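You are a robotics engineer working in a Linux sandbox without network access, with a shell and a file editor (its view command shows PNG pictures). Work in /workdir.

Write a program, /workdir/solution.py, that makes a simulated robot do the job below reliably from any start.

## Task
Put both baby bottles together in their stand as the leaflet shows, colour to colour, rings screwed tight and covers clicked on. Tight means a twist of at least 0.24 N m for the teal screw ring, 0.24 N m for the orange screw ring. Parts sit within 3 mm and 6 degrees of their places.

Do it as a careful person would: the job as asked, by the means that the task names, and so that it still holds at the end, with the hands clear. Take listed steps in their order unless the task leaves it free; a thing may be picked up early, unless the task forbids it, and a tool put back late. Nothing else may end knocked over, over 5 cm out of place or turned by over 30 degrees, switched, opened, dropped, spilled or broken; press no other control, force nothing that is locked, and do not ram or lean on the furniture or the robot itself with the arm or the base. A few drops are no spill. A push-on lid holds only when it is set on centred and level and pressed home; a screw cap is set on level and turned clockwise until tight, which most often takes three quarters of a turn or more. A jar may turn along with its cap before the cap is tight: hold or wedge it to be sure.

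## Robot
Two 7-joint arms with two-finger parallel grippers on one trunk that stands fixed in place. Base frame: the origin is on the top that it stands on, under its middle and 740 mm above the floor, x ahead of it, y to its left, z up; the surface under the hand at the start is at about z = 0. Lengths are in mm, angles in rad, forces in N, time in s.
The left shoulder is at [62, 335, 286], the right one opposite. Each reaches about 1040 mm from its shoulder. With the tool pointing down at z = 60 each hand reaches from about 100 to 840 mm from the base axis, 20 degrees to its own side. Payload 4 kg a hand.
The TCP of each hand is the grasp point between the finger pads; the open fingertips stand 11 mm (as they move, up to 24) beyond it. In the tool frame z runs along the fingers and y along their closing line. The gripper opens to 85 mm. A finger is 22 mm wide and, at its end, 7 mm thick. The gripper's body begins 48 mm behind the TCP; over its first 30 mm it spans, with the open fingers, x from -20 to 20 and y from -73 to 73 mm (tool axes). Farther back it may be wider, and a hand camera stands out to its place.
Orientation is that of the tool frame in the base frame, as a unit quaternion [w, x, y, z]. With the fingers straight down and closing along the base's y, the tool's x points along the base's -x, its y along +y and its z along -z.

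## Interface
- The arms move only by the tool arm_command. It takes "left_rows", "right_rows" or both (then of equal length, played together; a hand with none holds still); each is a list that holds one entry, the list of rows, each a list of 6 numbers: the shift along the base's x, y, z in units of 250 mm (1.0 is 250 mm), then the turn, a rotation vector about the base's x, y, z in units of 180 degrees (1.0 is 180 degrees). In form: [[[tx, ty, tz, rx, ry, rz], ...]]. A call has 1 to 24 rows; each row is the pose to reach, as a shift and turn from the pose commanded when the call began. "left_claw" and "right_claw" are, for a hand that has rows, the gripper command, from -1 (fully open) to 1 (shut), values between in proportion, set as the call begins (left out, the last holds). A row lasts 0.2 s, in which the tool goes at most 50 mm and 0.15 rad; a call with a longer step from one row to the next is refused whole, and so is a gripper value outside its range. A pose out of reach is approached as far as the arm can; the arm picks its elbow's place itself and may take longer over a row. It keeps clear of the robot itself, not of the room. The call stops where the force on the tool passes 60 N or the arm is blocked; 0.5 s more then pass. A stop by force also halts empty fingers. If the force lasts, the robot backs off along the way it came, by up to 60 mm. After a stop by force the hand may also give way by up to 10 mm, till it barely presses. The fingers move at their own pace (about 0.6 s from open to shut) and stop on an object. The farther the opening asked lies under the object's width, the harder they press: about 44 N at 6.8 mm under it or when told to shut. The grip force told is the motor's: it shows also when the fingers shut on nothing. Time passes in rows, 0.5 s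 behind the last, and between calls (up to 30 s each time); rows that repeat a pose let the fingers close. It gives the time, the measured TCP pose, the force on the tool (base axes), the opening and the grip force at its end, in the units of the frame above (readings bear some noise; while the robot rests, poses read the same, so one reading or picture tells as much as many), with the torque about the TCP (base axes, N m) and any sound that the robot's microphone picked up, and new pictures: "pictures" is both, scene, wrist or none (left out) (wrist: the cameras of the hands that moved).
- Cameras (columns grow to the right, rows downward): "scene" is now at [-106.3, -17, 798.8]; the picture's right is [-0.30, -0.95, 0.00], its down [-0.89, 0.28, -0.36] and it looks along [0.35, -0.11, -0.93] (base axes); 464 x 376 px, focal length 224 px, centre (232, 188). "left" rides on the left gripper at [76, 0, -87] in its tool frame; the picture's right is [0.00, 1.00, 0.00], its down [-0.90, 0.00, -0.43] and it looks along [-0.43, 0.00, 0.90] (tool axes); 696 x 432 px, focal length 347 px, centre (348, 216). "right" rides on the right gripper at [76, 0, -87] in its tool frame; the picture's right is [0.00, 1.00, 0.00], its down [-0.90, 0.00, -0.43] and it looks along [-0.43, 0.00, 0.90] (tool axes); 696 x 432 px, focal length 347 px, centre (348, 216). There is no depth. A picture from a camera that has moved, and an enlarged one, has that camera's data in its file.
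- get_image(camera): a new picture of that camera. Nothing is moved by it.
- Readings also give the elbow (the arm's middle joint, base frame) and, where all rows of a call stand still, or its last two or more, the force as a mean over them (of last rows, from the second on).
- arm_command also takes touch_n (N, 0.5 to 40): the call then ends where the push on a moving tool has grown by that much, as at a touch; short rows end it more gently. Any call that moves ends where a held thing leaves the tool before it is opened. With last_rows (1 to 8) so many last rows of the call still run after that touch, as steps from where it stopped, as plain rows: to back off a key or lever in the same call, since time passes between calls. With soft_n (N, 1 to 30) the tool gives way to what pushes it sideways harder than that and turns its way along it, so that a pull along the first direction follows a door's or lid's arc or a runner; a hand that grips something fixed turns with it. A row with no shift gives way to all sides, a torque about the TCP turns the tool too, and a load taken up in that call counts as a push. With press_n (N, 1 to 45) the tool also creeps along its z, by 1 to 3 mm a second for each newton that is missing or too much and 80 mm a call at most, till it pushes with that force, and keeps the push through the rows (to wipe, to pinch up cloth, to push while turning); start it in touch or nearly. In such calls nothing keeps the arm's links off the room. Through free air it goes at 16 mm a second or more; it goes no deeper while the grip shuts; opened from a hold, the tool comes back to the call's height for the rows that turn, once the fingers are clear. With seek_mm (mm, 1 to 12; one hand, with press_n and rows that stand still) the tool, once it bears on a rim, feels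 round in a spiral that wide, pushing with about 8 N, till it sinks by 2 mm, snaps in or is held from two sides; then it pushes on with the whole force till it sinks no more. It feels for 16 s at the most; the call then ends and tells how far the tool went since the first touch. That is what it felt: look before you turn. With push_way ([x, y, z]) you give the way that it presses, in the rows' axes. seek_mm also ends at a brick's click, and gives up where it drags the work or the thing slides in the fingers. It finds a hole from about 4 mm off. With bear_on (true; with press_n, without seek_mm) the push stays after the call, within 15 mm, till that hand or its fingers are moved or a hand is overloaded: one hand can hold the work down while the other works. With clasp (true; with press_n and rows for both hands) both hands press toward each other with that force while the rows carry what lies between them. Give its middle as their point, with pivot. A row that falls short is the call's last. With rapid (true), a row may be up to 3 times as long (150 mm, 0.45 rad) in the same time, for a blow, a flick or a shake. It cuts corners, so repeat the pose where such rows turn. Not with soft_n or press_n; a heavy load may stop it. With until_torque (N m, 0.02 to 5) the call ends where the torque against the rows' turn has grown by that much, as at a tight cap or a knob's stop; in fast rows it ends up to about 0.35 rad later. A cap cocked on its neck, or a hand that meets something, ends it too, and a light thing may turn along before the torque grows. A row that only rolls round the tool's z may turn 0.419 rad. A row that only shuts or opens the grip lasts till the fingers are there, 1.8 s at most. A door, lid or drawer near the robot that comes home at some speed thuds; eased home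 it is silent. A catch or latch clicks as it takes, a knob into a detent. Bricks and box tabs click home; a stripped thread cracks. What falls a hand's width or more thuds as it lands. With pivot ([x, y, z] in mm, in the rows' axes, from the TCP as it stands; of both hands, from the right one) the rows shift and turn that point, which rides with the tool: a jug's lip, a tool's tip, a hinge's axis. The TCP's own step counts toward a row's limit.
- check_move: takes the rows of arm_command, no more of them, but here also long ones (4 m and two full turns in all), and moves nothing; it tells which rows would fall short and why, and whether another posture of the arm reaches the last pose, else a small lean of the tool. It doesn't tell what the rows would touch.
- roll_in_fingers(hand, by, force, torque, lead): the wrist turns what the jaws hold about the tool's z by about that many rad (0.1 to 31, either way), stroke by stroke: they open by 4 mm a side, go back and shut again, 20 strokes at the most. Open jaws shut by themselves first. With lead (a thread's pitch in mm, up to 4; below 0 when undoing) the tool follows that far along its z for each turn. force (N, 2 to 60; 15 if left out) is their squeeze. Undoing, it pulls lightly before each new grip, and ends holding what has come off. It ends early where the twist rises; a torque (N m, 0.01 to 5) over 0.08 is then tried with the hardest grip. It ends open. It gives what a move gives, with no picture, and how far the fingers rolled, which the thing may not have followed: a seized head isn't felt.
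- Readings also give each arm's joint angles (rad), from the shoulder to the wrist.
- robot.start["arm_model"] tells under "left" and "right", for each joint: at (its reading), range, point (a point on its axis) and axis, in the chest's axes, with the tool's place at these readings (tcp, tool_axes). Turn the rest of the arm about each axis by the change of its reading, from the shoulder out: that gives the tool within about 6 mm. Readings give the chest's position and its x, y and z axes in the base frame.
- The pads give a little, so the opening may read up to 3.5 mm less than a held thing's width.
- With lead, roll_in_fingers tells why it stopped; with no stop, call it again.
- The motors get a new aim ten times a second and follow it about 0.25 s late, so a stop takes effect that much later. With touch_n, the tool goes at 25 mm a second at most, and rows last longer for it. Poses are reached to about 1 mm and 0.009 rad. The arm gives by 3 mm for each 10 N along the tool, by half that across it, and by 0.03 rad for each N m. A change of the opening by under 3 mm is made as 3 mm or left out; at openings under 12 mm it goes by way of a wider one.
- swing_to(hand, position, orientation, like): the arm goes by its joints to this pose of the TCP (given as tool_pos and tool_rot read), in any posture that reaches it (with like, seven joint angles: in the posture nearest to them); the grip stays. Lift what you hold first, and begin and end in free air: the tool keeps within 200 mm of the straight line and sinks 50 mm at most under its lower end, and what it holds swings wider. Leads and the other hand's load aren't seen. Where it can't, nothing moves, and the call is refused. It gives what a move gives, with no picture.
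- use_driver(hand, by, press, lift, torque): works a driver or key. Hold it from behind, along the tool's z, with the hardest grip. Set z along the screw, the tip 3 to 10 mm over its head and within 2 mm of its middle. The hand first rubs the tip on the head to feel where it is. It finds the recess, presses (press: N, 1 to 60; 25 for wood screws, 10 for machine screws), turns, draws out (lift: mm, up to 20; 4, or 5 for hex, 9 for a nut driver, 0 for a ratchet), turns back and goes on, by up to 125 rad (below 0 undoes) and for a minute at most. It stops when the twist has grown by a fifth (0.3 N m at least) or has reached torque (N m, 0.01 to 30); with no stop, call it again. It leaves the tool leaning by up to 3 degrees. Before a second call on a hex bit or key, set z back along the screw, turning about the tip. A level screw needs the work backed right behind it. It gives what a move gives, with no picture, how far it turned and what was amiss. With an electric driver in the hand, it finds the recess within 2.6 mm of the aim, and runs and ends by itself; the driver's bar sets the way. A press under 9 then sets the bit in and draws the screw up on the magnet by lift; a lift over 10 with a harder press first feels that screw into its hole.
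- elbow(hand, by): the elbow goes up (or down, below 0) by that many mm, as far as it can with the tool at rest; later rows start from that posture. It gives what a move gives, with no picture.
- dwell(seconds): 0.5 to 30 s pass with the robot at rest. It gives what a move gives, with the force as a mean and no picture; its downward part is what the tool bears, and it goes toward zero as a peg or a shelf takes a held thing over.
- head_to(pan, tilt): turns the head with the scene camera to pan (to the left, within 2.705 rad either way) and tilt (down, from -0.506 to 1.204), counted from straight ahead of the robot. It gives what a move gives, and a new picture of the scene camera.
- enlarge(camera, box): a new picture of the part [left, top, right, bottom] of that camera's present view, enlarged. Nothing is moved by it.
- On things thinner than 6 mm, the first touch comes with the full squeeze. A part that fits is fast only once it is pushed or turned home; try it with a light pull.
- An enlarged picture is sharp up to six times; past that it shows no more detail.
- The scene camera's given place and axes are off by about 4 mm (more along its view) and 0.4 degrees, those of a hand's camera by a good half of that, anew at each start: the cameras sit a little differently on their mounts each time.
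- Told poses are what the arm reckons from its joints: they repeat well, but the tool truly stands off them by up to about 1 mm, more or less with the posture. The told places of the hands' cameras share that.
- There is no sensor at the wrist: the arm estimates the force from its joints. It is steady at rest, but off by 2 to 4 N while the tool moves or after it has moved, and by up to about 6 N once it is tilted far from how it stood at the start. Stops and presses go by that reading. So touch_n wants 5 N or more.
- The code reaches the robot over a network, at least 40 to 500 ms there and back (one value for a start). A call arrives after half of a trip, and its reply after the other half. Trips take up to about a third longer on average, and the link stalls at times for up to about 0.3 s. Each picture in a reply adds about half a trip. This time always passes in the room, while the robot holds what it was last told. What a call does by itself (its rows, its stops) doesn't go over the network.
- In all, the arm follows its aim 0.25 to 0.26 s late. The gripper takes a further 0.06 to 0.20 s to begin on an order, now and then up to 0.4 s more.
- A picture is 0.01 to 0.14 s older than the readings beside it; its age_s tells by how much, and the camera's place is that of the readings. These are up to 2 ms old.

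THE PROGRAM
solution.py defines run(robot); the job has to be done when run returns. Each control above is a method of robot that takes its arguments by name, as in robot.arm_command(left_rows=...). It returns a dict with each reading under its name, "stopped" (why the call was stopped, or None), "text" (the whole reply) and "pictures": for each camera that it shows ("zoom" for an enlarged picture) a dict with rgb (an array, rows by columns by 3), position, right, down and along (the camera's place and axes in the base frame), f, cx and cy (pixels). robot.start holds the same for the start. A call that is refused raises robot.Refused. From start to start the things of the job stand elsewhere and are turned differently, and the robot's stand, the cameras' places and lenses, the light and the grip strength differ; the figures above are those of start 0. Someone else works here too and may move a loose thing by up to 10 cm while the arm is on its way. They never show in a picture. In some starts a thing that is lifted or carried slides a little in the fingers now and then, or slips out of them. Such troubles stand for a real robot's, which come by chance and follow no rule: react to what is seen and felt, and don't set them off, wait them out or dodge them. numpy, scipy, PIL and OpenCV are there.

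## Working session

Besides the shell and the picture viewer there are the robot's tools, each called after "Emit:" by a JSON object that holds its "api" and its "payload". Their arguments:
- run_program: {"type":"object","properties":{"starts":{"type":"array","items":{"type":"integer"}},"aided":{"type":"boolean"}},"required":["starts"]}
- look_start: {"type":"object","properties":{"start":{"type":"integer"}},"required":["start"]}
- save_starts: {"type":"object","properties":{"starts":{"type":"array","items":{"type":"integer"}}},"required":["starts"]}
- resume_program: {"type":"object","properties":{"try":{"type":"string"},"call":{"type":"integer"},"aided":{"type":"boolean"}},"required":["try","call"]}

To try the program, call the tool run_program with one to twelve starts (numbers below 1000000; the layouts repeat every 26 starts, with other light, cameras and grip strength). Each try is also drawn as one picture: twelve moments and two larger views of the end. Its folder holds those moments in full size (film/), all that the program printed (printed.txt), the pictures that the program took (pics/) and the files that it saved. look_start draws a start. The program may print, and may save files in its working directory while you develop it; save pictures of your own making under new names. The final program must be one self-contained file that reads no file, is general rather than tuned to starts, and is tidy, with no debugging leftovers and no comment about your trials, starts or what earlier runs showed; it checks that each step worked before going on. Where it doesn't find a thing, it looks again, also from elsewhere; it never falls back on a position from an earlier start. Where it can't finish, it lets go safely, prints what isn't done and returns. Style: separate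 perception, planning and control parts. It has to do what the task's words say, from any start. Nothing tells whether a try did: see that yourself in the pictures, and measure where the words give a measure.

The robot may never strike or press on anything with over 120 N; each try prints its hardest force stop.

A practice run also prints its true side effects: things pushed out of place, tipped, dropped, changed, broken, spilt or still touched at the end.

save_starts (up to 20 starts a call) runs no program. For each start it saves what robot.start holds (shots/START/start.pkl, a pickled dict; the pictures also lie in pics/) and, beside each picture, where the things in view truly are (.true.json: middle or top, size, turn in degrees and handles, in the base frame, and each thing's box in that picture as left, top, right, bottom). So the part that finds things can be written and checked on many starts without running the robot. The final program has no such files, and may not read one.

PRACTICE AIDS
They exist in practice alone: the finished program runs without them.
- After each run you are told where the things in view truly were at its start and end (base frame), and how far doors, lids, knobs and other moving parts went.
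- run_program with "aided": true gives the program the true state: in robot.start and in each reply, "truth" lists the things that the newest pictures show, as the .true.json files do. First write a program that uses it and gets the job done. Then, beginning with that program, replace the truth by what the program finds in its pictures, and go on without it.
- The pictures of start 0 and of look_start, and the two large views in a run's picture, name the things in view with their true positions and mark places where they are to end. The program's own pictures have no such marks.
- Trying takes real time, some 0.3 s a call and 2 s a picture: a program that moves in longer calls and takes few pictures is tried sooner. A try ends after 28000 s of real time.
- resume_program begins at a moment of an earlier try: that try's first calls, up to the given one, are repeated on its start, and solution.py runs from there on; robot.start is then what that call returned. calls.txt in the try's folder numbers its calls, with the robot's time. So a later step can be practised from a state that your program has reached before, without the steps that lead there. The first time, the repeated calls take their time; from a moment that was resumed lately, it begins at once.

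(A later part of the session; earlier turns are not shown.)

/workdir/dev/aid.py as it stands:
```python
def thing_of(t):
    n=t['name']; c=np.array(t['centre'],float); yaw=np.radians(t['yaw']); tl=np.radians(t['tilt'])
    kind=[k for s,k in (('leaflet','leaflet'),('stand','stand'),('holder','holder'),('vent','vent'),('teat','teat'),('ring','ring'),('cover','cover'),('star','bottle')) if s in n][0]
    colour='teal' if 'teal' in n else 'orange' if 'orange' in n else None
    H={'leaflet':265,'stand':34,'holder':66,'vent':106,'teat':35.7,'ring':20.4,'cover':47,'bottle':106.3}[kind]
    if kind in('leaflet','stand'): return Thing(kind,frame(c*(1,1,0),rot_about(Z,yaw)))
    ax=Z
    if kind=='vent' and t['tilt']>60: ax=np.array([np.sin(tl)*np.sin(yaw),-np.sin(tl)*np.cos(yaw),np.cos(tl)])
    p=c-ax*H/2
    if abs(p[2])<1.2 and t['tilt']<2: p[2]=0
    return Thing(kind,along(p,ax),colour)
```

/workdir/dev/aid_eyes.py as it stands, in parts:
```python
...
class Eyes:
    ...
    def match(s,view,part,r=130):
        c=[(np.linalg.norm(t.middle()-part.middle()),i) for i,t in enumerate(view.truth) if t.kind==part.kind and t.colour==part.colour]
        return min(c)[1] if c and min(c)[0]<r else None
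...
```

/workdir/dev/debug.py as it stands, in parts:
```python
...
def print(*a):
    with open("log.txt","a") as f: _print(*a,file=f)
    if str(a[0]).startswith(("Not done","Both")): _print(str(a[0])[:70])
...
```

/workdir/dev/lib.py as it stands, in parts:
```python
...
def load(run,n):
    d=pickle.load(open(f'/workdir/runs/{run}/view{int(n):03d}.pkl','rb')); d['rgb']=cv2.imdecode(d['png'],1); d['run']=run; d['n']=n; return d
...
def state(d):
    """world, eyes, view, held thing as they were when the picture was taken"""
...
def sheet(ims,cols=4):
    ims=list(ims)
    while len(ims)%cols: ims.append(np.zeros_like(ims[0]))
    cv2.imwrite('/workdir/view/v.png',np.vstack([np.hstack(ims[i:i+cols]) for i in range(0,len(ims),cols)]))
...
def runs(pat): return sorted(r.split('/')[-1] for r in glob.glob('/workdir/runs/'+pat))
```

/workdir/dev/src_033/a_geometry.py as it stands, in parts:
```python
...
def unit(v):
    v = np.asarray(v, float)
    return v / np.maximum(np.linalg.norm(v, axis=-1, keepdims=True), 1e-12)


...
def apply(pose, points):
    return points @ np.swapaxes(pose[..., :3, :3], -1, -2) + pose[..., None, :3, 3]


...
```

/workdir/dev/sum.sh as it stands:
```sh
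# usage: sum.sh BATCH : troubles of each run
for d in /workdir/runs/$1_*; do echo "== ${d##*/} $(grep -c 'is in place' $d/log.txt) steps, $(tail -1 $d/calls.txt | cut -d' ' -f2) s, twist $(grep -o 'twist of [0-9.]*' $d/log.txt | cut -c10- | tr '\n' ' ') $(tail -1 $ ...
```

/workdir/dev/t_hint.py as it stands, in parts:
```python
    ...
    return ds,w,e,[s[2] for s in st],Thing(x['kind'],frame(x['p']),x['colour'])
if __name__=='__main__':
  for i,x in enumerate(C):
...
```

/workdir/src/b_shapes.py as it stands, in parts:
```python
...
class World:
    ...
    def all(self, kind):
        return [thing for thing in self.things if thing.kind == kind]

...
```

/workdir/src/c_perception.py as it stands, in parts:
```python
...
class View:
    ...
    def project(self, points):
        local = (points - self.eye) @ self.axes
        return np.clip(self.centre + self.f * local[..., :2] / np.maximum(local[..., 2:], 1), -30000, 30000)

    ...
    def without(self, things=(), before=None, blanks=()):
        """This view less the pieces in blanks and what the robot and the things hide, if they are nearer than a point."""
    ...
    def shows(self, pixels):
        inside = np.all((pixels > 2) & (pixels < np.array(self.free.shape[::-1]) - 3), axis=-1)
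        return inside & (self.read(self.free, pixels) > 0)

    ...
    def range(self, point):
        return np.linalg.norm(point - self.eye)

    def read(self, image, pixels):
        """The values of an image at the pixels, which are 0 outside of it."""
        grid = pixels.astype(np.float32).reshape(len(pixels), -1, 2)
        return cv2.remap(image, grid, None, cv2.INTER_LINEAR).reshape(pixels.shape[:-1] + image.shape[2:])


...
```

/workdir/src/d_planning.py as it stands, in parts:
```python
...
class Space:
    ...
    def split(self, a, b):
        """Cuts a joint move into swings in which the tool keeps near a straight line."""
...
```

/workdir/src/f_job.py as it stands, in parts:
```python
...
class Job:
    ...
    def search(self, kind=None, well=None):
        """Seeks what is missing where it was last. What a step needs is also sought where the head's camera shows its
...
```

Emit:
{"api": "run_program", "payload": {"starts": [138,139,142,143,144,145,146,147,148,152,153,155], "aided": true}}

```text
start 138: the program ran to its end; ended at 1218 s after 671 calls; force stops 0; side effects: none; picture: runs/034_start138/film.png
truly, at the start (base frame, mm): bottle stand middle [537.0, 125.0, 17.0], turned 17.0 degrees; teal star bottle middle [695.0, 9.0, 53.0], turned -133.0 degrees; vent tube middle [982.0, 25.0, 12.0], turned -164.0 degrees; bottle teat middle [820.0, -127.0, 18.0], turned -142.0 degrees; orange star bottle middle [387.0, 175.0, 53.0], turned 114.0 degrees; vent tube middle [251.0, 175.0, 12.0], turned 123.0 degrees; bottle teat middle [378.0, -36.0, 18.0], turned 48.0 degrees; teal screw ring middle [484.0, -65.0, 10.0], turned 5.0 degrees; teal bottle cover middle [692.0, 127.0, 24.0], turned 108.0 degrees; orange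 screw ring middle [273.0, -38.0, 10.0], turned -154.0 degrees; orange bottle cover middle [288.0, 49.0, 24.0], turned -64.0 degrees; bottle leaflet middle [492.0, -283.0, 133.0], turned -171.0 degrees; tube holder middle [140.0, 25.0, 33.0], turned 90.0 degrees
truly, at the end (base frame, mm): bottle stand middle [539.0, 125.0, 17.0], turned 17.0 degrees; teal star bottle middle [494.0, 112.0, 61.0], turned -175.0 degrees; orange star bottle middle [586.0, 139.0, 61.0], turned 12.0 degrees; vent tube middle [495.0, 112.0, 74.0], turned -59.0 degrees; teal screw ring middle [494.0, 112.0, 111.0], turned 106.0 degrees; teal bottle cover middle [494.0, 112.0, 133.0], turned 79.0 degrees; orange screw ring middle [586.0, 139.0, 111.0], turned -37.0 degrees; orange bottle cover middle [586.0, 139.0, 134.0], turned -6.0 degrees
Both bottles are put together.

start 139: the program ran to its end; ended at 757 s after 482 calls; force stops 0; side effects: none; picture: runs/034_start139/film.png
truly, at the start (base frame, mm): bottle stand middle [651.0, -25.0, 17.0], turned 173.0 degrees; teal star bottle middle [871.0, 36.0, 53.0], turned -136.0 degrees; vent tube middle [627.0, 174.0, 12.0], turned -7.0 degrees; bottle teat middle [694.0, 109.0, 18.0], turned -52.0 degrees; orange star bottle middle [488.0, -80.0, 53.0], turned -136.0 degrees; vent tube middle [303.0, -56.0, 12.0], turned 78.0 degrees; bottle teat middle [225.0, -141.0, 18.0], turned -113.0 degrees; teal screw ring middle [749.0, 261.0, 10.0], turned 5.0 degrees; teal bottle cover middle [786.0, 150.0, 24.0], turned 118.0 degrees; orange screw ring middle [338.0, 18.0, 10.0], turned -92.0 degrees; orange bottle cover middle [486.0, 114.0, 24.0], turned -120.0 degrees; tube holder middle [240.0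, 25.0, 33.0], turned 90.0 degrees; bottle leaflet middle [704.0, -252.0, 133.0], turned -175.0 degrees
truly, at the end (base frame, mm): bottle stand middle [652.0, -24.0, 17.0], turned 172.0 degrees; teal star bottle middle [701.0, -31.0, 61.0], turned 143.0 degrees; orange star bottle middle [605.0, -17.0, 61.0], turned -178.0 degrees; vent tube middle [701.0, -31.0, 74.0], turned -1.0 degrees; bottle teat middle [605.0, -17.0, 133.0], turned -179.0 degrees; teal screw ring middle [701.0, -31.0, 111.0], turned 85.0 degrees; teal bottle cover middle [701.0, -31.0, 133.0], turned 89.0 degrees; orange screw ring middle [605.0, -17.0, 111.0], turned -37.0 degrees; orange bottle cover middle [605.0, -17.0, 133.0], turned -73.0 degrees
Both bottles are put together.

start 142: the program ran to its end; ended at 975 s after 576 calls; force stops 0; side effects: none; picture: runs/034_start142/film.png
truly, at the start (base frame, mm): bottle stand middle [515.0, -186.0, 17.0], turned 151.0 degrees; teal star bottle middle [396.0, -47.0, 53.0], turned -44.0 degrees; vent tube middle [314.0, -120.0, 12.0], turned -177.0 degrees; bottle teat middle [499.0, 37.0, 18.0], turned 63.0 degrees; orange star bottle middle [723.0, -265.0, 53.0], turned -169.0 degrees; vent tube middle [926.0, -132.0, 12.0], turned 0.0 degrees; bottle teat middle [656.0, -79.0, 18.0], turned -165.0 degrees; teal screw ring middle [338.0, -264.0, 10.0], turned 120.0 degrees; teal bottle cover middle [361.0, 48.0, 24.0], turned -22.0 degrees; orange screw ring middle [755.0, -111.0, 10.0], turned 172.0 degrees; orange bottle cover middle [629.0, 37.0, 24.0], turned 107.0 degrees; bottle leaflet middle [662.0, 253.0, 133.0], turned -9.0 degrees; tube holder middle [240.0, -25.0, 33.0], turned -90.0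 degrees
truly, at the end (base frame, mm): bottle stand middle [517.0, -186.0, 17.0], turned 150.0 degrees; teal star bottle middle [559.0, -210.0, 61.0], turned -161.0 degrees; vent tube middle [559.0, -211.0, 74.0], turned 106.0 degrees; orange star bottle middle [476.0, -163.0, 61.0], turned -167.0 degrees; teal screw ring middle [559.0, -210.0, 111.0], turned -85.0 degrees; teal bottle cover middle [559.0, -210.0, 133.0], turned -82.0 degrees; orange screw ring middle [476.0, -163.0, 111.0], turned -84.0 degrees; orange bottle cover middle [476.0, -163.0, 134.0], turned -17.0 degrees
Both bottles are put together.

start 143: the program ran to its end; ended at 897 s after 484 calls; force stops 0; side effects: none; picture: runs/034_start143/film.png
truly, at the start (base frame, mm): bottle stand middle [689.0, 188.0, 17.0], turned 172.0 degrees; teal star bottle middle [528.0, 58.0, 53.0], turned -34.0 degrees; vent tube middle [602.0, 41.0, 12.0], turned -180.0 degrees; bottle teat middle [703.0, 3.0, 18.0], turned -168.0 degrees; orange star bottle middle [415.0, 41.0, 53.0], turned 115.0 degrees; vent tube middle [272.0, -133.0, 12.0], turned -172.0 degrees; bottle teat middle [262.0, 114.0, 18.0], turned 22.0 degrees; teal screw ring middle [789.0, -24.0, 10.0], turned -72.0 degrees; teal bottle cover middle [622.0, -53.0, 24.0], turned 133.0 degrees; orange screw ring middle [370.0, 239.0, 10.0], turned -123.0 degrees; orange bottle cover middle [124.0, 103.0, 24.0], turned -69.0 degrees; tube holder middle [240.0, 25.0, 33.0], turned 90.0 degrees; bottle leaflet middle [584.0, -290.0, 133.0], turned -173.0 degrees
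truly, at the end (base frame, mm): bottle stand middle [689.0, 190.0, 17.0], turned 172.0 degrees; teal star bottle middle [737.0, 183.0, 61.0], turned -125.0 degrees; orange star bottle middle [643.0, 197.0, 61.0], turned 95.0 degrees; vent tube middle [737.0, 182.0, 74.0], turned 78.0 degrees; teal screw ring middle [737.0, 183.0, 111.0], turned 51.0 degrees; teal bottle cover middle [737.0, 183.0, 133.0], turned 169.0 degrees; orange screw ring middle [643.0, 197.0, 111.0], turned 75.0 degrees; orange bottle cover middle [643.0, 197.0, 133.0], turned 50.0 degrees
Both bottles are put together.

start 144: the program ran to its end; ended at 751 s after 496 calls; force stops 0; side effects: none; picture: runs/034_start144/film.png
truly, at the start (base frame, mm): bottle stand middle [591.0, -121.0, 17.0], turned -96.0 degrees; teal star bottle middle [459.0, 72.0, 53.0], turned -12.0 degrees; vent tube middle [306.0, 108.0, 12.0], turned 23.0 degrees; bottle teat middle [340.0, -151.0, 18.0], turned -61.0 degrees; orange star bottle middle [655.0, 130.0, 53.0], turned -106.0 degrees; vent tube middle [635.0, -281.0, 12.0], turned 21.0 degrees; bottle teat middle [684.0, -110.0, 18.0], turned -23.0 degrees; teal screw ring middle [369.0, -44.0, 10.0], turned 90.0 degrees; teal bottle cover middle [469.0, -228.0, 24.0], turned 26.0 degrees; orange screw ring middle [819.0, -185.0, 10.0], turned 54.0 degrees; orange bottle cover middle [744.0, 66.0, 24.0], turned 81.0 degrees; bottle leaflet middle [584.0, 292.0, 133.0], turned -3.0 degrees; tube holder middle [240.0, -25.0, 33.0], turned -90.0 degrees
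truly, at the end (base frame, mm): bottle stand middle [592.0, -121.0, 17.0], turned -96.0 degrees; teal star bottle middle [597.0, -74.0, 61.0], turned -114.0 degrees; vent tube middle [597.0, -75.0, 74.0], turned -24.0 degrees; bottle teat middle [589.0, -170.0, 133.0], turned 152.0 degrees; orange star bottle middle [588.0, -169.0, 61.0], turned 127.0 degrees; vent tube middle [589.0, -170.0, 74.0], turned -31.0 degrees; bottle teat middle [597.0, -74.0, 133.0], turned -90.0 degrees; teal screw ring middle [597.0, -74.0, 111.0], turned 157.0 degrees; teal bottle cover middle [597.0, -74.0, 133.0], turned 65.0 degrees; orange screw ring middle [588.0, -169.0, 111.0], turned 159.0 degrees; orange bottle cover middle [588.0, -170.0, 134.0], turned 98.0 degrees
Both bottles are put together.

start 145: the program ran to its end; ended at 994 s after 568 calls; force stops 0; side effects: none; picture: runs/034_start145/film.png
truly, at the start (base frame, mm): bottle stand middle [196.0, 142.0, 17.0], turned 50.0 degrees; teal star bottle middle [430.0, -158.0, 53.0], turned -109.0 degrees; vent tube middle [412.0, 245.0, 12.0], turned 180.0 degrees; bottle teat middle [356.0, 211.0, 18.0], turned 93.0 degrees; orange star bottle middle [262.0, -50.0, 53.0], turned -156.0 degrees; vent tube middle [120.0, -196.0, 12.0], turned 38.0 degrees; bottle teat middle [302.0, -263.0, 18.0], turned -17.0 degrees; teal screw ring middle [260.0, -144.0, 10.0], turned 36.0 degrees; teal bottle cover middle [429.0, 125.0, 24.0], turned -134.0 degrees; orange screw ring middle [409.0, -478.0, 10.0], turned 122.0 degrees; orange bottle cover middle [426.0, -283.0, 24.0], turned -136.0 degrees; bottle leaflet middle [623.0, -61.0, 133.0], turned -83.0 degrees; tube holder middle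 [325.0, 310.0, 33.0], turned 180.0 degrees; tube holder middle [325.0, -410.0, 33.0], turned 180.0 degrees
truly, at the end (base frame, mm): bottle stand middle [196.0, 142.0, 17.0], turned 50.0 degrees; teal star bottle middle [164.0, 107.0, 61.0], turned -84.0 degrees; vent tube middle [165.0, 108.0, 74.0], turned -151.0 degrees; bottle teat middle [165.0, 107.0, 133.0], turned 29.0 degrees; orange star bottle middle [226.0, 179.0, 61.0], turned 171.0 degrees; vent tube middle [227.0, 178.0, 74.0], turned -106.0 degrees; bottle teat middle [227.0, 178.0, 133.0], turned 15.0 degrees; teal screw ring middle [164.0, 107.0, 111.0], turned -93.0 degrees; teal bottle cover middle [164.0, 107.0, 134.0], turned -109.0 degrees; orange screw ring middle [226.0, 179.0, 111.0], turned 67.0 degrees; orange bottle cover middle [226.0, 179.0, 133.0], turned -19.0 degrees
Both bottles are put together.

start 146: the program ran to its end; ended at 755 s after 488 calls; force stops 0; side effects: none; picture: runs/034_start146/film.png
truly, at the start (base frame, mm): bottle stand middle [589.0, -136.0, 17.0], turned -97.0 degrees; teal star bottle middle [295.0, 63.0, 53.0], turned -16.0 degrees; vent tube middle [183.0, -115.0, 12.0], turned -156.0 degrees; bottle teat middle [379.0, 67.0, 18.0], turned -43.0 degrees; orange star bottle middle [417.0, -44.0, 53.0], turned -166.0 degrees; vent tube middle [857.0, -85.0, 12.0], turned -101.0 degrees; bottle teat middle [550.0, 14.0, 18.0], turned 164.0 degrees; teal screw ring middle [405.0, -178.0, 10.0], turned 109.0 degrees; teal bottle cover middle [321.0, -28.0, 24.0], turned -88.0 degrees; orange screw ring middle [761.0, 27.0, 10.0], turned 33.0 degrees; orange bottle cover middle [711.0, -67.0, 24.0], turned -62.0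 degrees; bottle leaflet middle [471.0, 257.0, 133.0], turned 14.0 degrees; tube holder middle [240.0, -25.0, 33.0], turned -90.0 degrees
truly, at the end (base frame, mm): bottle stand middle [590.0, -136.0, 17.0], turned -97.0 degrees; teal star bottle middle [597.0, -89.0, 61.0], turned -77.0 degrees; vent tube middle [586.0, -185.0, 74.0], turned 45.0 degrees; bottle teat middle [586.0, -184.0, 133.0], turned -119.0 degrees; orange star bottle middle [586.0, -184.0, 61.0], turned 114.0 degrees; vent tube middle [598.0, -89.0, 74.0], turned 135.0 degrees; bottle teat middle [598.0, -89.0, 133.0], turned 104.0 degrees; teal screw ring middle [597.0, -89.0, 111.0], turned -138.0 degrees; teal bottle cover middle [597.0, -89.0, 133.0], turned -90.0 degrees; orange screw ring middle [586.0, -184.0, 111.0], turned 144.0 degrees; orange bottle cover middle [586.0, -184.0, 133.0], turned -95.0 degrees
Both bottles are put together.

start 147: the program ran to its end; ended at 1351 s after 772 calls; force stops 0; side effects: none; picture: runs/034_start147/film.png
truly, at the start (base frame, mm): bottle stand middle [579.0, -212.0, 17.0], turned -94.0 degrees; teal star bottle middle [318.0, -60.0, 53.0], turned -172.0 degrees; vent tube middle [354.0, 63.0, 12.0], turned -68.0 degrees; bottle teat middle [99.0, -171.0, 18.0], turned -35.0 degrees; orange star bottle middle [552.0, -55.0, 53.0], turned -46.0 degrees; vent tube middle [767.0, -247.0, 12.0], turned -104.0 degrees; bottle teat middle [467.0, 9.0, 18.0], turned 83.0 degrees; teal screw ring middle [469.0, -178.0, 10.0], turned -31.0 degrees; teal bottle cover middle [574.0, 47.0, 24.0], turned 124.0 degrees; orange screw ring middle [709.0, -46.0, 10.0], turned -4.0 degrees; orange bottle cover middle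 [688.0, 54.0, 24.0], turned -140.0 degrees; bottle leaflet middle [521.0, 251.0, 133.0], turned -7.0 degrees; tube holder middle [190.0, -25.0, 33.0], turned -90.0 degrees
truly, at the end (base frame, mm): bottle stand middle [579.0, -212.0, 17.0], turned -94.0 degrees; teal star bottle middle [582.0, -163.0, 61.0], turned 61.0 degrees; vent tube middle [577.0, -260.0, 74.0], turned -110.0 degrees; bottle teat middle [577.0, -260.0, 133.0], turned 127.0 degrees; orange star bottle middle [577.0, -260.0, 61.0], turned -148.0 degrees; vent tube middle [582.0, -164.0, 74.0], turned 121.0 degrees; bottle teat middle [582.0, -164.0, 133.0], turned -10.0 degrees; teal screw ring middle [582.0, -163.0, 111.0], turned 124.0 degrees; teal bottle cover middle [582.0, -163.0, 133.0], turned 108.0 degrees; orange screw ring middle [577.0, -260.0, 111.0], turned 68.0 degrees; orange bottle cover middle [577.0, -260.0, 133.0], turned 162.0 degrees
Both bottles are put together.

start 148: the program ran to its end; ended at 816 s after 513 calls; force stops 0; side effects: none; picture: runs/034_start148/film.png
truly, at the start (base frame, mm): bottle stand middle [523.0, -114.0, 17.0], turned -178.0 degrees; teal star bottle middle [375.0, -255.0, 53.0], turned -169.0 degrees; vent tube middle [461.0, 70.0, 12.0], turned 6.0 degrees; bottle teat middle [302.0, -13.0, 18.0], turned 24.0 degrees; orange star bottle middle [373.0, -125.0, 53.0], turned -108.0 degrees; vent tube middle [646.0, -260.0, 12.0], turned 51.0 degrees; bottle teat middle [691.0, -161.0, 18.0], turned -110.0 degrees; teal screw ring middle [256.0, -108.0, 10.0], turned -27.0 degrees; teal bottle cover middle [550.0, 11.0, 24.0], turned -163.0 degrees; orange screw ring middle [776.0, -66.0, 10.0],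 turned 50.0 degrees; orange bottle cover middle [812.0, 66.0, 24.0], turned 57.0 degrees; bottle leaflet middle [573.0, 278.0, 133.0], turned 1.0 degrees; tube holder middle [190.0, -25.0, 33.0], turned -90.0 degrees
truly, at the end (base frame, mm): bottle stand middle [523.0, -113.0, 17.0], turned -178.0 degrees; teal star bottle middle [572.0, -111.0, 61.0], turned 170.0 degrees; bottle teat middle [477.0, -115.0, 133.0], turned -49.0 degrees; orange star bottle middle [476.0, -115.0, 61.0], turned -170.0 degrees; bottle teat middle [572.0, -111.0, 133.0], turned -161.0 degrees; teal screw ring middle [572.0, -111.0, 111.0], turned 154.0 degrees; teal bottle cover middle [572.0, -111.0, 133.0], turned -177.0 degrees; orange screw ring middle [476.0, -115.0, 111.0], turned 145.0 degrees; orange bottle cover middle [476.0, -115.0, 133.0], turned 20.0 degrees
Both bottles are put together.

start 152: the program ran to its end; ended at 852 s after 520 calls; force stops 0; side effects: none; picture: runs/034_start152/film.png
truly, at the start (base frame, mm): bottle stand middle [567.0, 38.0, 17.0], turned 27.0 degrees; teal star bottle middle [122.0, -111.0, 53.0], turned -132.0 degrees; vent tube middle [208.0, -151.0, 12.0], turned 4.0 degrees; bottle teat middle [372.0, -66.0, 18.0], turned 69.0 degrees; orange star bottle middle [529.0, -216.0, 53.0], turned -118.0 degrees; vent tube middle [679.0, -182.0, 12.0], turned 113.0 degrees; bottle teat middle [951.0, -36.0, 18.0], turned -73.0 degrees; teal screw ring middle [379.0, 60.0, 10.0], turned -144.0 degrees; teal bottle cover middle [260.0, -17.0, 24.0], turned -14.0 degrees; orange screw ring middle [757.0, -72.0, 10.0], turned -42.0 degrees; orange bottle cover middle [606.0, -86.0, 24.0], turned -90.0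 degrees; bottle leaflet middle [454.0, 269.0, 133.0], turned -1.0 degrees
truly, at the end (base frame, mm): bottle stand middle [568.0, 37.0, 17.0], turned 27.0 degrees; teal star bottle middle [527.0, 15.0, 61.0], turned -114.0 degrees; vent tube middle [527.0, 14.0, 74.0], turned 48.0 degrees; orange star bottle middle [612.0, 57.0, 61.0], turned -145.0 degrees; teal screw ring middle [527.0, 15.0, 111.0], turned 3.0 degrees; teal bottle cover middle [527.0, 15.0, 133.0], turned -1.0 degrees; orange screw ring middle [612.0, 57.0, 111.0], turned 92.0 degrees; orange bottle cover middle [612.0, 57.0, 133.0], turned -64.0 degrees
Both bottles are put together.

start 153: the program ran to its end; ended at 1208 s after 576 calls; force stops 0; side effects: none; picture: runs/034_start153/film.png
truly, at the start (base frame, mm): bottle stand middle [269.0, -101.0, 17.0], turned -71.0 degrees; teal star bottle middle [414.0, -105.0, 53.0], turned -156.0 degrees; vent tube middle [432.0, 16.0, 12.0], turned 169.0 degrees; bottle teat middle [160.0, -157.0, 18.0], turned 80.0 degrees; orange star bottle middle [161.0, -335.0, 53.0], turned 53.0 degrees; bottle teat middle [219.0, -249.0, 18.0], turned 122.0 degrees; teal screw ring middle [94.0, -113.0, 10.0], turned -5.0 degrees; teal bottle cover middle [404.0, 261.0, 24.0], turned -71.0 degrees; orange screw ring middle [468.0, -203.0, 10.0], turned 40.0 degrees; orange bottle cover middle [424.0, -315.0, 24.0], turned 17.0 degrees; tube holder middle [325.0, -510.0, 33.0], turned 180.0 degrees; bottle leaflet middle [639.0, -200.0, 133.0], turned -90.0 degrees; tube holder middle [325.0, 210.0, 33.0], turned 180.0 degrees
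truly, at the end (base frame, mm): bottle stand middle [270.0, -101.0, 17.0], turned -72.0 degrees; teal star bottle middle [255.0, -55.0, 61.0], turned 170.0 degrees; vent tube middle [255.0, -56.0, 74.0], turned 53.0 degrees; orange star bottle middle [286.0, -146.0, 61.0], turned -20.0 degrees; teal screw ring middle [255.0, -55.0, 111.0], turned 131.0 degrees; teal bottle cover middle [255.0, -55.0, 133.0], turned -137.0 degrees; orange screw ring middle [286.0, -146.0, 111.0], turned 174.0 degrees; orange bottle cover middle [286.0, -146.0, 133.0], turned 24.0 degrees
Both bottles are put together.

start 155: the program ran to its end; ended at 912 s after 507 calls; force stops 0; side effects: none; picture: runs/034_start155/film.png
truly, at the start (base frame, mm): bottle stand middle [243.0, -33.0, 17.0], turned 90.0 degrees; teal star bottle middle [487.0, 464.0, 53.0], turned -162.0 degrees; vent tube middle [205.0, 255.0, 12.0], turned 27.0 degrees; bottle teat middle [276.0, 101.0, 18.0], turned -64.0 degrees; orange star bottle middle [165.0, -393.0, 53.0], turned 151.0 degrees; vent tube middle [333.0, -184.0, 12.0], turned -32.0 degrees; bottle teat middle [439.0, -237.0, 18.0], turned -91.0 degrees; teal screw ring middle [330.0, 213.0, 10.0], turned -109.0 degrees; teal bottle cover middle [419.0, 301.0, 24.0], turned 39.0 degrees; orange screw ring middle [167.0, -174.0, 10.0], turned 3.0 degrees; orange bottle cover middle [384.0, -33.0, 24.0], turned -170.0 degrees; bottle leaflet middle [596.0, 104.0, 133.0], turned -92.0 degrees; tube holder middle [325.0, -310.0, 33.0], turned 180.0 degrees
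truly, at the end (base frame, mm): bottle stand middle [243.0, -32.0, 17.0], turned 90.0 degrees; teal star bottle middle [242.0, -82.0, 61.0], turned -22.0 degrees; vent tube middle [241.0, -82.0, 74.0], turned -117.0 degrees; orange star bottle middle [244.0, 15.0, 61.0], turned 75.0 degrees; vent tube middle [243.0, 15.0, 74.0], turned -114.0 degrees; teal screw ring middle [242.0, -82.0, 111.0], turned -12.0 degrees; teal bottle cover middle [242.0, -82.0, 133.0], turned 0.0 degrees; orange screw ring middle [244.0, 15.0, 111.0], turned 132.0 degrees; orange bottle cover middle [244.0, 15.0, 133.0], turned 154.0 degrees
Both bottles are put together.
```

```bash
cd /workdir && cp -r src dev/src_034; sh dev/sum.sh 034 120 12; grep -h "click" runs/034_*/log.txt | cut -c1-110
```

```text
== 034_start138 10 steps, 1217.5 s, twist 0.56 0.43  Both bottles are put together.
418 s: the teat slipped out of the right hand
== 034_start139 10 steps, 757.4 s, twist 0.80 0.51  Both bottles are put together.
== 034_start142 10 steps, 975.2 s, twist 0.60 0.54  Both bottles are put together.
843 s: the orange cover slipped out of the right hand
== 034_start143 10 steps, 896.9 s, twist 0.89 1.06  Both bottles are put together.
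== 034_start144 10 steps, 751.3 s, twist 0.52 0.43  Both bottles are put together.
== 034_start145 10 steps, 994.3 s, twist 0.92 0.55  Both bottles are put together.
332 s: the teat slipped out of the right hand
== 034_start146 10 steps, 754.5 s, twist 0.56 0.62  Both bottles are put together.
== 034_start147 10 steps, 1351.3 s, twist 0.42 1.20  Both bottles are put together.
219 s: the vent slipped out of the left hand
377 s: the teat slipped out of the left hand
500 s: the fingers missed the teat
632 s: the teat slipped out of the right hand
1019 s: the orange ring slipped out of the right hand
== 034_start148 10 steps, 815.9 s, twist 0.60 0.50  Both bottles are put together.
== 034_start152 10 steps, 851.7 s, twist 0.47 0.60  Both bottles are put together.
== 034_start153 10 steps, 1208.0 s, twist 0.60 0.46  Both bottles are put together.
113 s: the left camera's views of the orange ring do not agree
== 034_start155 10 steps, 911.5 s, twist 0.69 0.68  Both bottles are put together.
  [1150] click 155.3864679693567 ['thud', 'snap']
  [1212] click 156.3864679693567 ['thud', 'snap', 'snap']
  [705] click 157.3115469745635 ['snap']
  [751] click 156.8864679693567 ['snap', 'snap']
  [824] click 155.98646796935668 ['snap']
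  [969] click 156.98646796935668 ['snap', 'thud', 'snap']
  [832] click 156.11154697456348 ['snap']
  [890] click 155.8864679693567 ['snap', 'snap']
  [698] click 155.68646796935667 ['snap']
  [746] click 156.98646796935668 ['snap', 'snap']
  [935] click 157.2864679693567 ['thud', 'snap']
  [987] click 155.98646796935668 ['thud', 'snap', 'snap']
  [702] click 156.08646796935668 ['snap']
  [749] click 156.18646796935667 ['snap', 'snap']
  [1290] click 154.68646796935667 ['thud', 'thud', 'snap']
  [1345] click 154.8864679693567 ['thud', 'thud', 'snap', 'snap']
  [752] click 155.3864679693567 ['snap']
  [810] click 155.48646796935668 ['snap', 'snap']
  [796] click 155.58646796935668 ['snap']
  [844] click 155.7864679693567 ['snap', 'snap']
  [1125] click 155.98646796935668 ['snap']
  [1200] click 156.3864679693567 ['snap', 'snap']
  [847] click 155.7864679693567 ['snap']
  [903] click 155.58646796935668 ['snap', 'snap']
```

```bash
cd /workdir && ls runs/034_start147 | grep -v view; cat runs/034_start147/printed.txt | head -20; for r in 139 145; do grep -E "stroke|twist" runs/034_start$r/log.txt | cut -c1-150; done
```

```text
calls.txt
film
film.png
log.txt
pics
printed.txt
solution.py
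start.pkl
Both bottles are put together.
  [352] stroke 5.2 3.5 1.6 47.3
  [381] stroke 10.4 8.4 1.4 47.6
  [451] twist 0.8 -0.26 [ 0.24  0.11 -0.34] [-0.12 -0.07  0.58] 44.5 44.9 53.3 52.8
451 s: the teal ring took a twist of 0.80 N m
  [542] stroke 5.2 3.6 1.5 48.1
  [571] stroke 10.4 8.3 1.5 48.1
  [636] twist 0.51 0.28 [ 0.36 -0.02 -0.66] [-0.12 -0.18  0.92] 44.5 44.5 53.3 52.8
636 s: the orange ring took a twist of 0.51 N m
  [499] stroke 5.2 5.5 1.7 48.0
  [530] stroke 10.4 11.1 1.8 48.4
  [611] twist 0.92 -0.06 [-0.41 -0.11 -0.85] [ 0.35 -0.06  0.32] 29.2 30.2 53.6 52.8
611 s: the teal ring took a twist of 0.92 N m
  [728] stroke 5.2 5.4 1.9 47.2
  [758] stroke 10.4 10.4 1.2 48.0
  [839] twist 0.22 0.32 [ 0.41  0.21 -0.54] [-0.14 -0.11  0.11] 30.2 27.8 53.2 52.0
  [860] twist 0.55 0.32 [ 0.25  0.08 -0.83] [-0.16  0.08  0.21] 30.3 29.0 53.2 52.8
860 s: the orange ring took a twist of 0.55 N m
```

View /workdir/runs/034_start147/film.png

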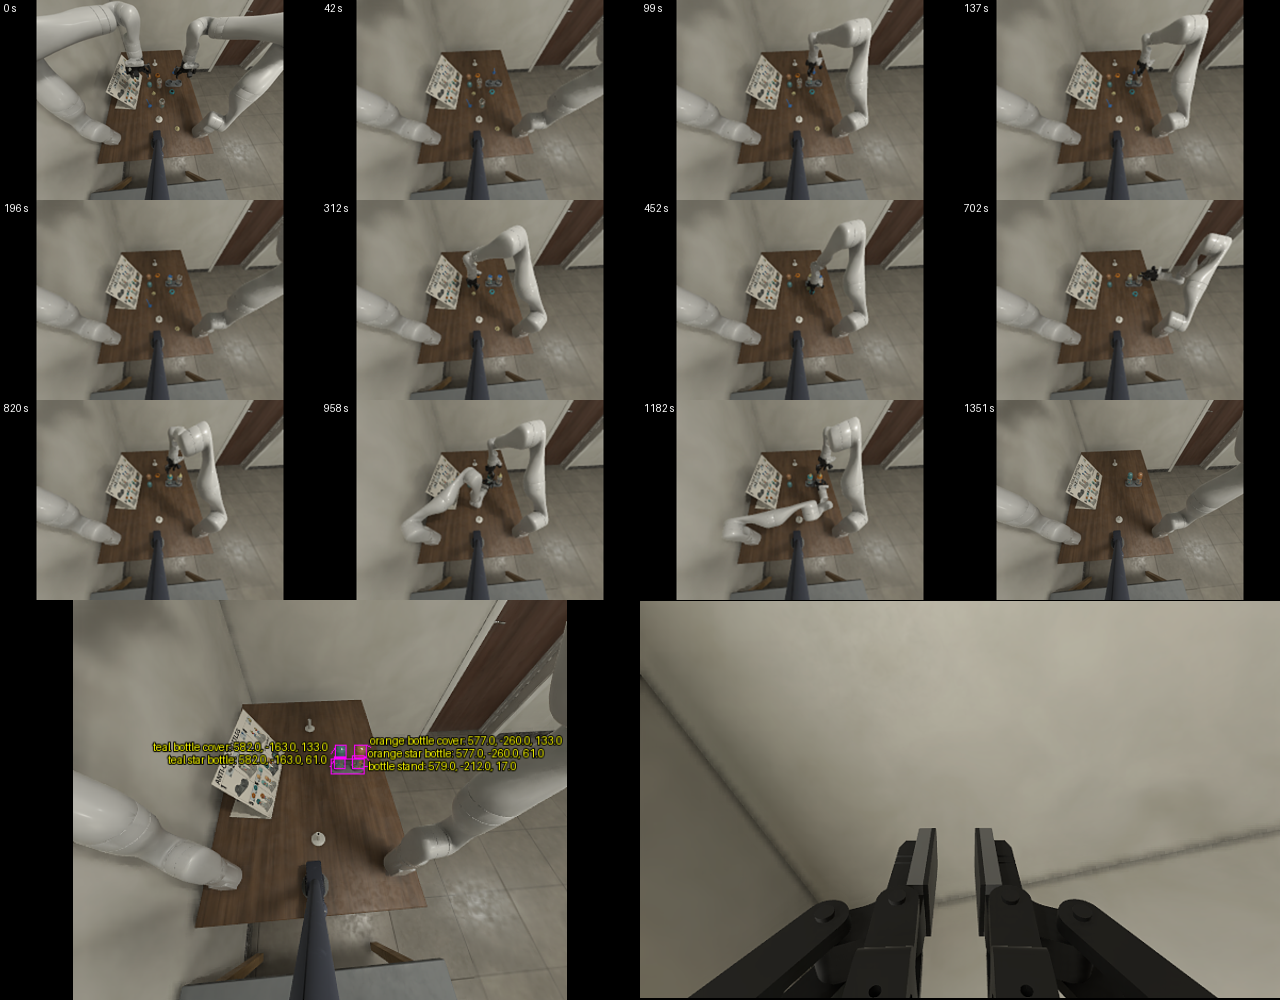

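```bash
cd /workdir && ls shots/5 shots/5/pics; python - <<'E'
import json,glob
f=sorted(glob.glob('/workdir/shots/5/pics/*scene*.true.json'))[0]
d=json.load(open(f)); 
for t in (d if isinstance(d,list) else d.get('things',d))[:3]: print(t)
print(set(k for t in (d if isinstance(d,list) else d.get('things',d)) for k in t))
E
```

```text
shots/5:
pics
start.pkl

shots/5/pics:
000_left.json
000_left.png
000_left.true.json
000_right.json
000_right.png
000_right.true.json
000_scene.json
000_scene.png
000_scene.true.json
{'name': 'bottle stand', 'centre': [478.0, -176.0, 17.0], 'size': [180.0, 84.0, 34.0], 'yaw': -88.0, 'tilt': 0, 'foot_top_z': [0.0, 34.0], 'box': [230, 174, 263, 192]}
{'name': 'teal star bottle', 'centre': [39.0, -170.0, 53.0], 'size': [54.0, 54.0, 106.0], 'yaw': 36.0, 'tilt': 0, 'foot_top_z': [0.0, 106.0], 'box': [259, 256, 275, 275]}
{'name': 'vent tube', 'centre': [177.0, -147.0, 12.0], 'size': [38.0, 38.0, 106.0], 'yaw': 134.0, 'tilt': 80, 'foot_top_z': [-16.0, 40.0], 'box': [243, 228, 262, 244]}
{'foot_top_z', 'name', 'tilt', 'centre', 'size', 'box', 'yaw'}
```

```bash
cd /workdir/dev && cat > t_leaf.py <<'E'
from lib import *
def rect(d,k=1.0):
    w,e,v,_=state(d); lf=w.all('leaflet')[0]
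    u,t=np.meshgrid(np.arange(-215,215,1/k),np.arange(1.03,-0.03,-1/(297*k)))
    P=apply(lf.pose,np.stack([u,-96+134*t,265*t],-1)); px=v.project(P).astype(np.float32)
    ok=v.without().shows(px).mean(); n=np.cross(P[0,1]-P[0,0],P[1,0]-P[0,0]); c=P.mean((0,1))
    return cv2.remap(d['rgb'][...,::-1].copy(),px,None,cv2.INTER_CUBIC), ok*v.f/v.range(c)*abs(unit(n)@unit(v.eye-c))
if __name__=='__main__':
    best={}
    for run in runs('03[1-4]_*'):
        L=int(run.split('start')[1])%26
        if L in best: continue
        d=load(run,0)
        if d['where']=='mosaic': best[L]=rect(d)[0]
    ims=[]
    for L in sorted(best):
        im=best[L].astype(np.float32); im=np.clip(im/np.percentile(im,85,axis=(0,1))*225,0,255).astype(np.uint8); im=cv2.resize(im,None,fx=0.62,fy=0.62,interpolation=cv2.INTER_AREA); cv2.putText(im,str(L),(2,14),0,0.5,(0,0,255),2); ims.append(im)
    print(sorted(best)); sheet(ims,6)
E
python t_leaf.py
```

```text
[0, 1, 2, 3, 4, 5, 6, 7, 8, 9, 10, 11, 12, 13, 14, 15, 16, 17, 18, 19, 20, 21, 22, 23, 24, 25]
```

View /workdir/view/v.png

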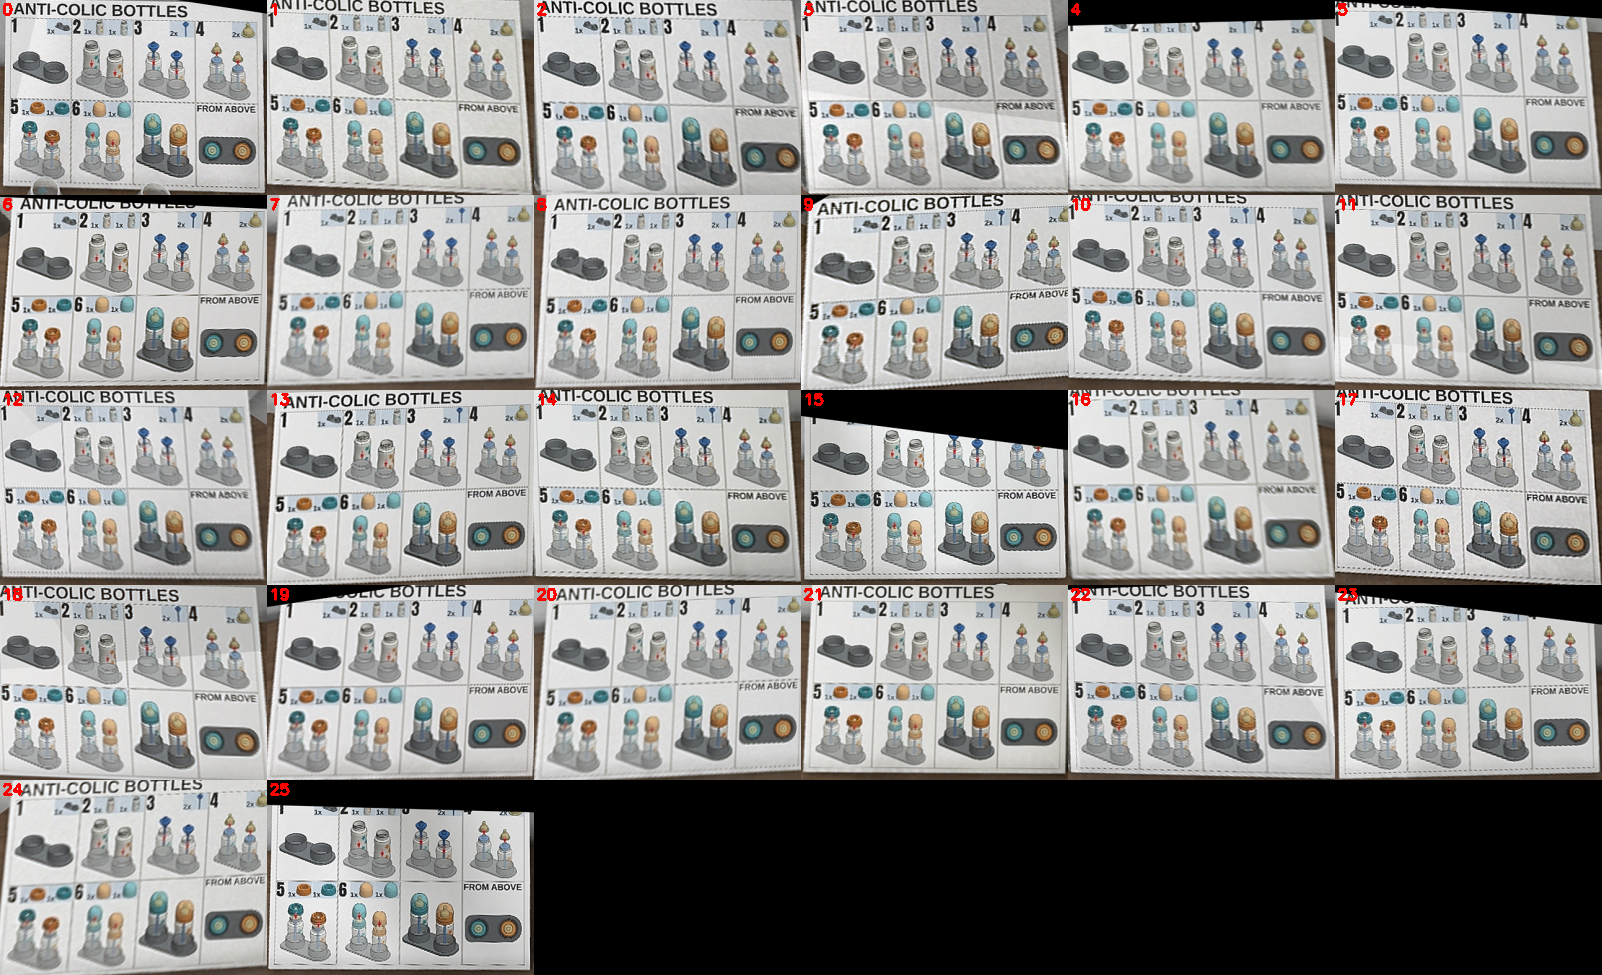

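```bash
cd /workdir/dev; cat > t_slips.py <<'E'
from lib import *
import re,collections
takes=collections.Counter(); slips=collections.Counter()
for run in sum((runs(p) for p in sys.argv[1:]),[]):
    L=open(f'/workdir/runs/{run}/log.txt').read().splitlines()
    calls=[l.split() for l in open(f'/workdir/runs/{run}/calls.txt')]; calls=[(float(c[1]),c[3]) for c in calls if len(c)>3]
    V=[pickle.load(open(f,'rb')) for f in sorted(glob.glob(f'/workdir/runs/{run}/view*.pkl'))]
    for v in V:
        if v.get('load') and v['where']=='take': takes[v['load'][0]]+=1
    inj=[float(re.search(r'\[(\d+)\]$',l).group(1)) for l in L if l.startswith('INJECT drop')]
    for l in L:
        m=re.match(r'(\d+) s: the (.*) slipped out',l)
        if m and not any(0<=float(m.group(1))-t<8 for t in inj):
            t=float(m.group(1)); kind=m.group(2).split()[-1]; slips[kind]+=1
            v=[v for v in V if v['clock']<=t+0.5][-1]; c=[c for c in calls if c[0]<=t+0.5][-2:]
            ax=v['hold'][:3,2] if v.get('load') else None
            print(run,int(t),kind,'last look',v['where'],'%.0fs ago'%(t-v['clock']),'held' if v.get('load') else 'not held','w%.1f'%v['width'],'lean %.0f'%np.degrees(np.arccos(-ax[2])) if ax is not None else '', [x[1][:5] for x in c])
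print(takes,slips)
E
python t_slips.py '029*' '03[1-4]*'
```

```text
029_start106 276 vent last look take 8s ago not held w58.4  ['arm_c', 'arm_c']
029_start113 295 vent last look recover 6s ago held w36.0 lean 40 ['swing', 'swing']
031_start108 350 teat last look take 2s ago held w25.7 lean 17 ['get_i', 'swing']
031_start124 163 vent last look take 8s ago not held w58.9  ['arm_c', 'arm_c']
031_start125 281 teat last look take 12s ago not held w49.9  ['arm_c', 'arm_c']
032_start113 393 teat last look take 12s ago not held w49.7  ['arm_c', 'arm_c']
032_start113 423 teat last look take 8s ago not held w50.0  ['arm_c', 'arm_c']
032_start113 450 teat last look take 12s ago not held w49.7  ['arm_c', 'arm_c']
032_start114 496 ring last look take 2s ago held w52.4 lean 0 ['get_i', 'swing']
032_start117 296 teat last look take 3s ago held w25.2 lean 17 ['get_i', 'swing']
032_start117 1092 ring last look take 2s ago held w52.6 lean 0 ['get_i', 'swing']
032_start121 93 bottle last look take 4s ago held w38.9 lean 0 ['swing', 'swing']
032_start121 124 bottle last look take 12s ago not held w60.5  ['arm_c', 'arm_c']
032_start121 1209 cover last look take 6s ago held w51.2 lean 0 ['get_i', 'swing']
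032_start121 1252 cover last look take 3s ago held w51.5 lean 17 ['get_i', 'swing']
032_start122 80 bottle last look take 10s ago not held w60.5  ['arm_c', 'arm_c']
032_start127 474 vent last look take 9s ago not held w58.5  ['arm_c', 'arm_c']
033_start117 593 ring last look mount 3s ago held w52.9 lean 0 ['get_i', 'swing']
033_start121 767 cover last look take 6s ago held w51.5 lean 63 ['get_i', 'swing']
033_start122 473 teat last look take 10s ago not held w50.0  ['arm_c', 'arm_c']
033_start127 244 bottle last look take 21s ago not held w60.3  ['swing', 'swing']
033_start127 533 vent last look take 4s ago held w35.9 lean 52 ['get_i', 'swing']
034_start138 418 teat last look take 2s ago held w25.2 lean 17 ['get_i', 'swing']
034_start142 843 cover last look take 2s ago held w51.3 lean 0 ['get_i', 'swing']
034_start145 332 teat last look take 3s ago held w25.2 lean 34 ['get_i', 'swing']
034_start147 219 vent last look take 2s ago held w36.0 lean 40 ['get_i', 'swing']
034_start147 377 teat last look take 6s ago held w25.2 lean 17 ['swing', 'swing']
034_start147 632 teat last look take 3s ago held w24.9 lean 74 ['get_i', 'swing']
034_start147 1019 ring last look take 8s ago not held w73.7  ['arm_c', 'arm_c']
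Counter({'vent': 155, 'bottle': 137, 'ring': 134, 'teat': 119, 'cover': 78}) Counter({'teat': 11, 'vent': 6, 'ring': 4, 'bottle': 4, 'cover': 4})
```

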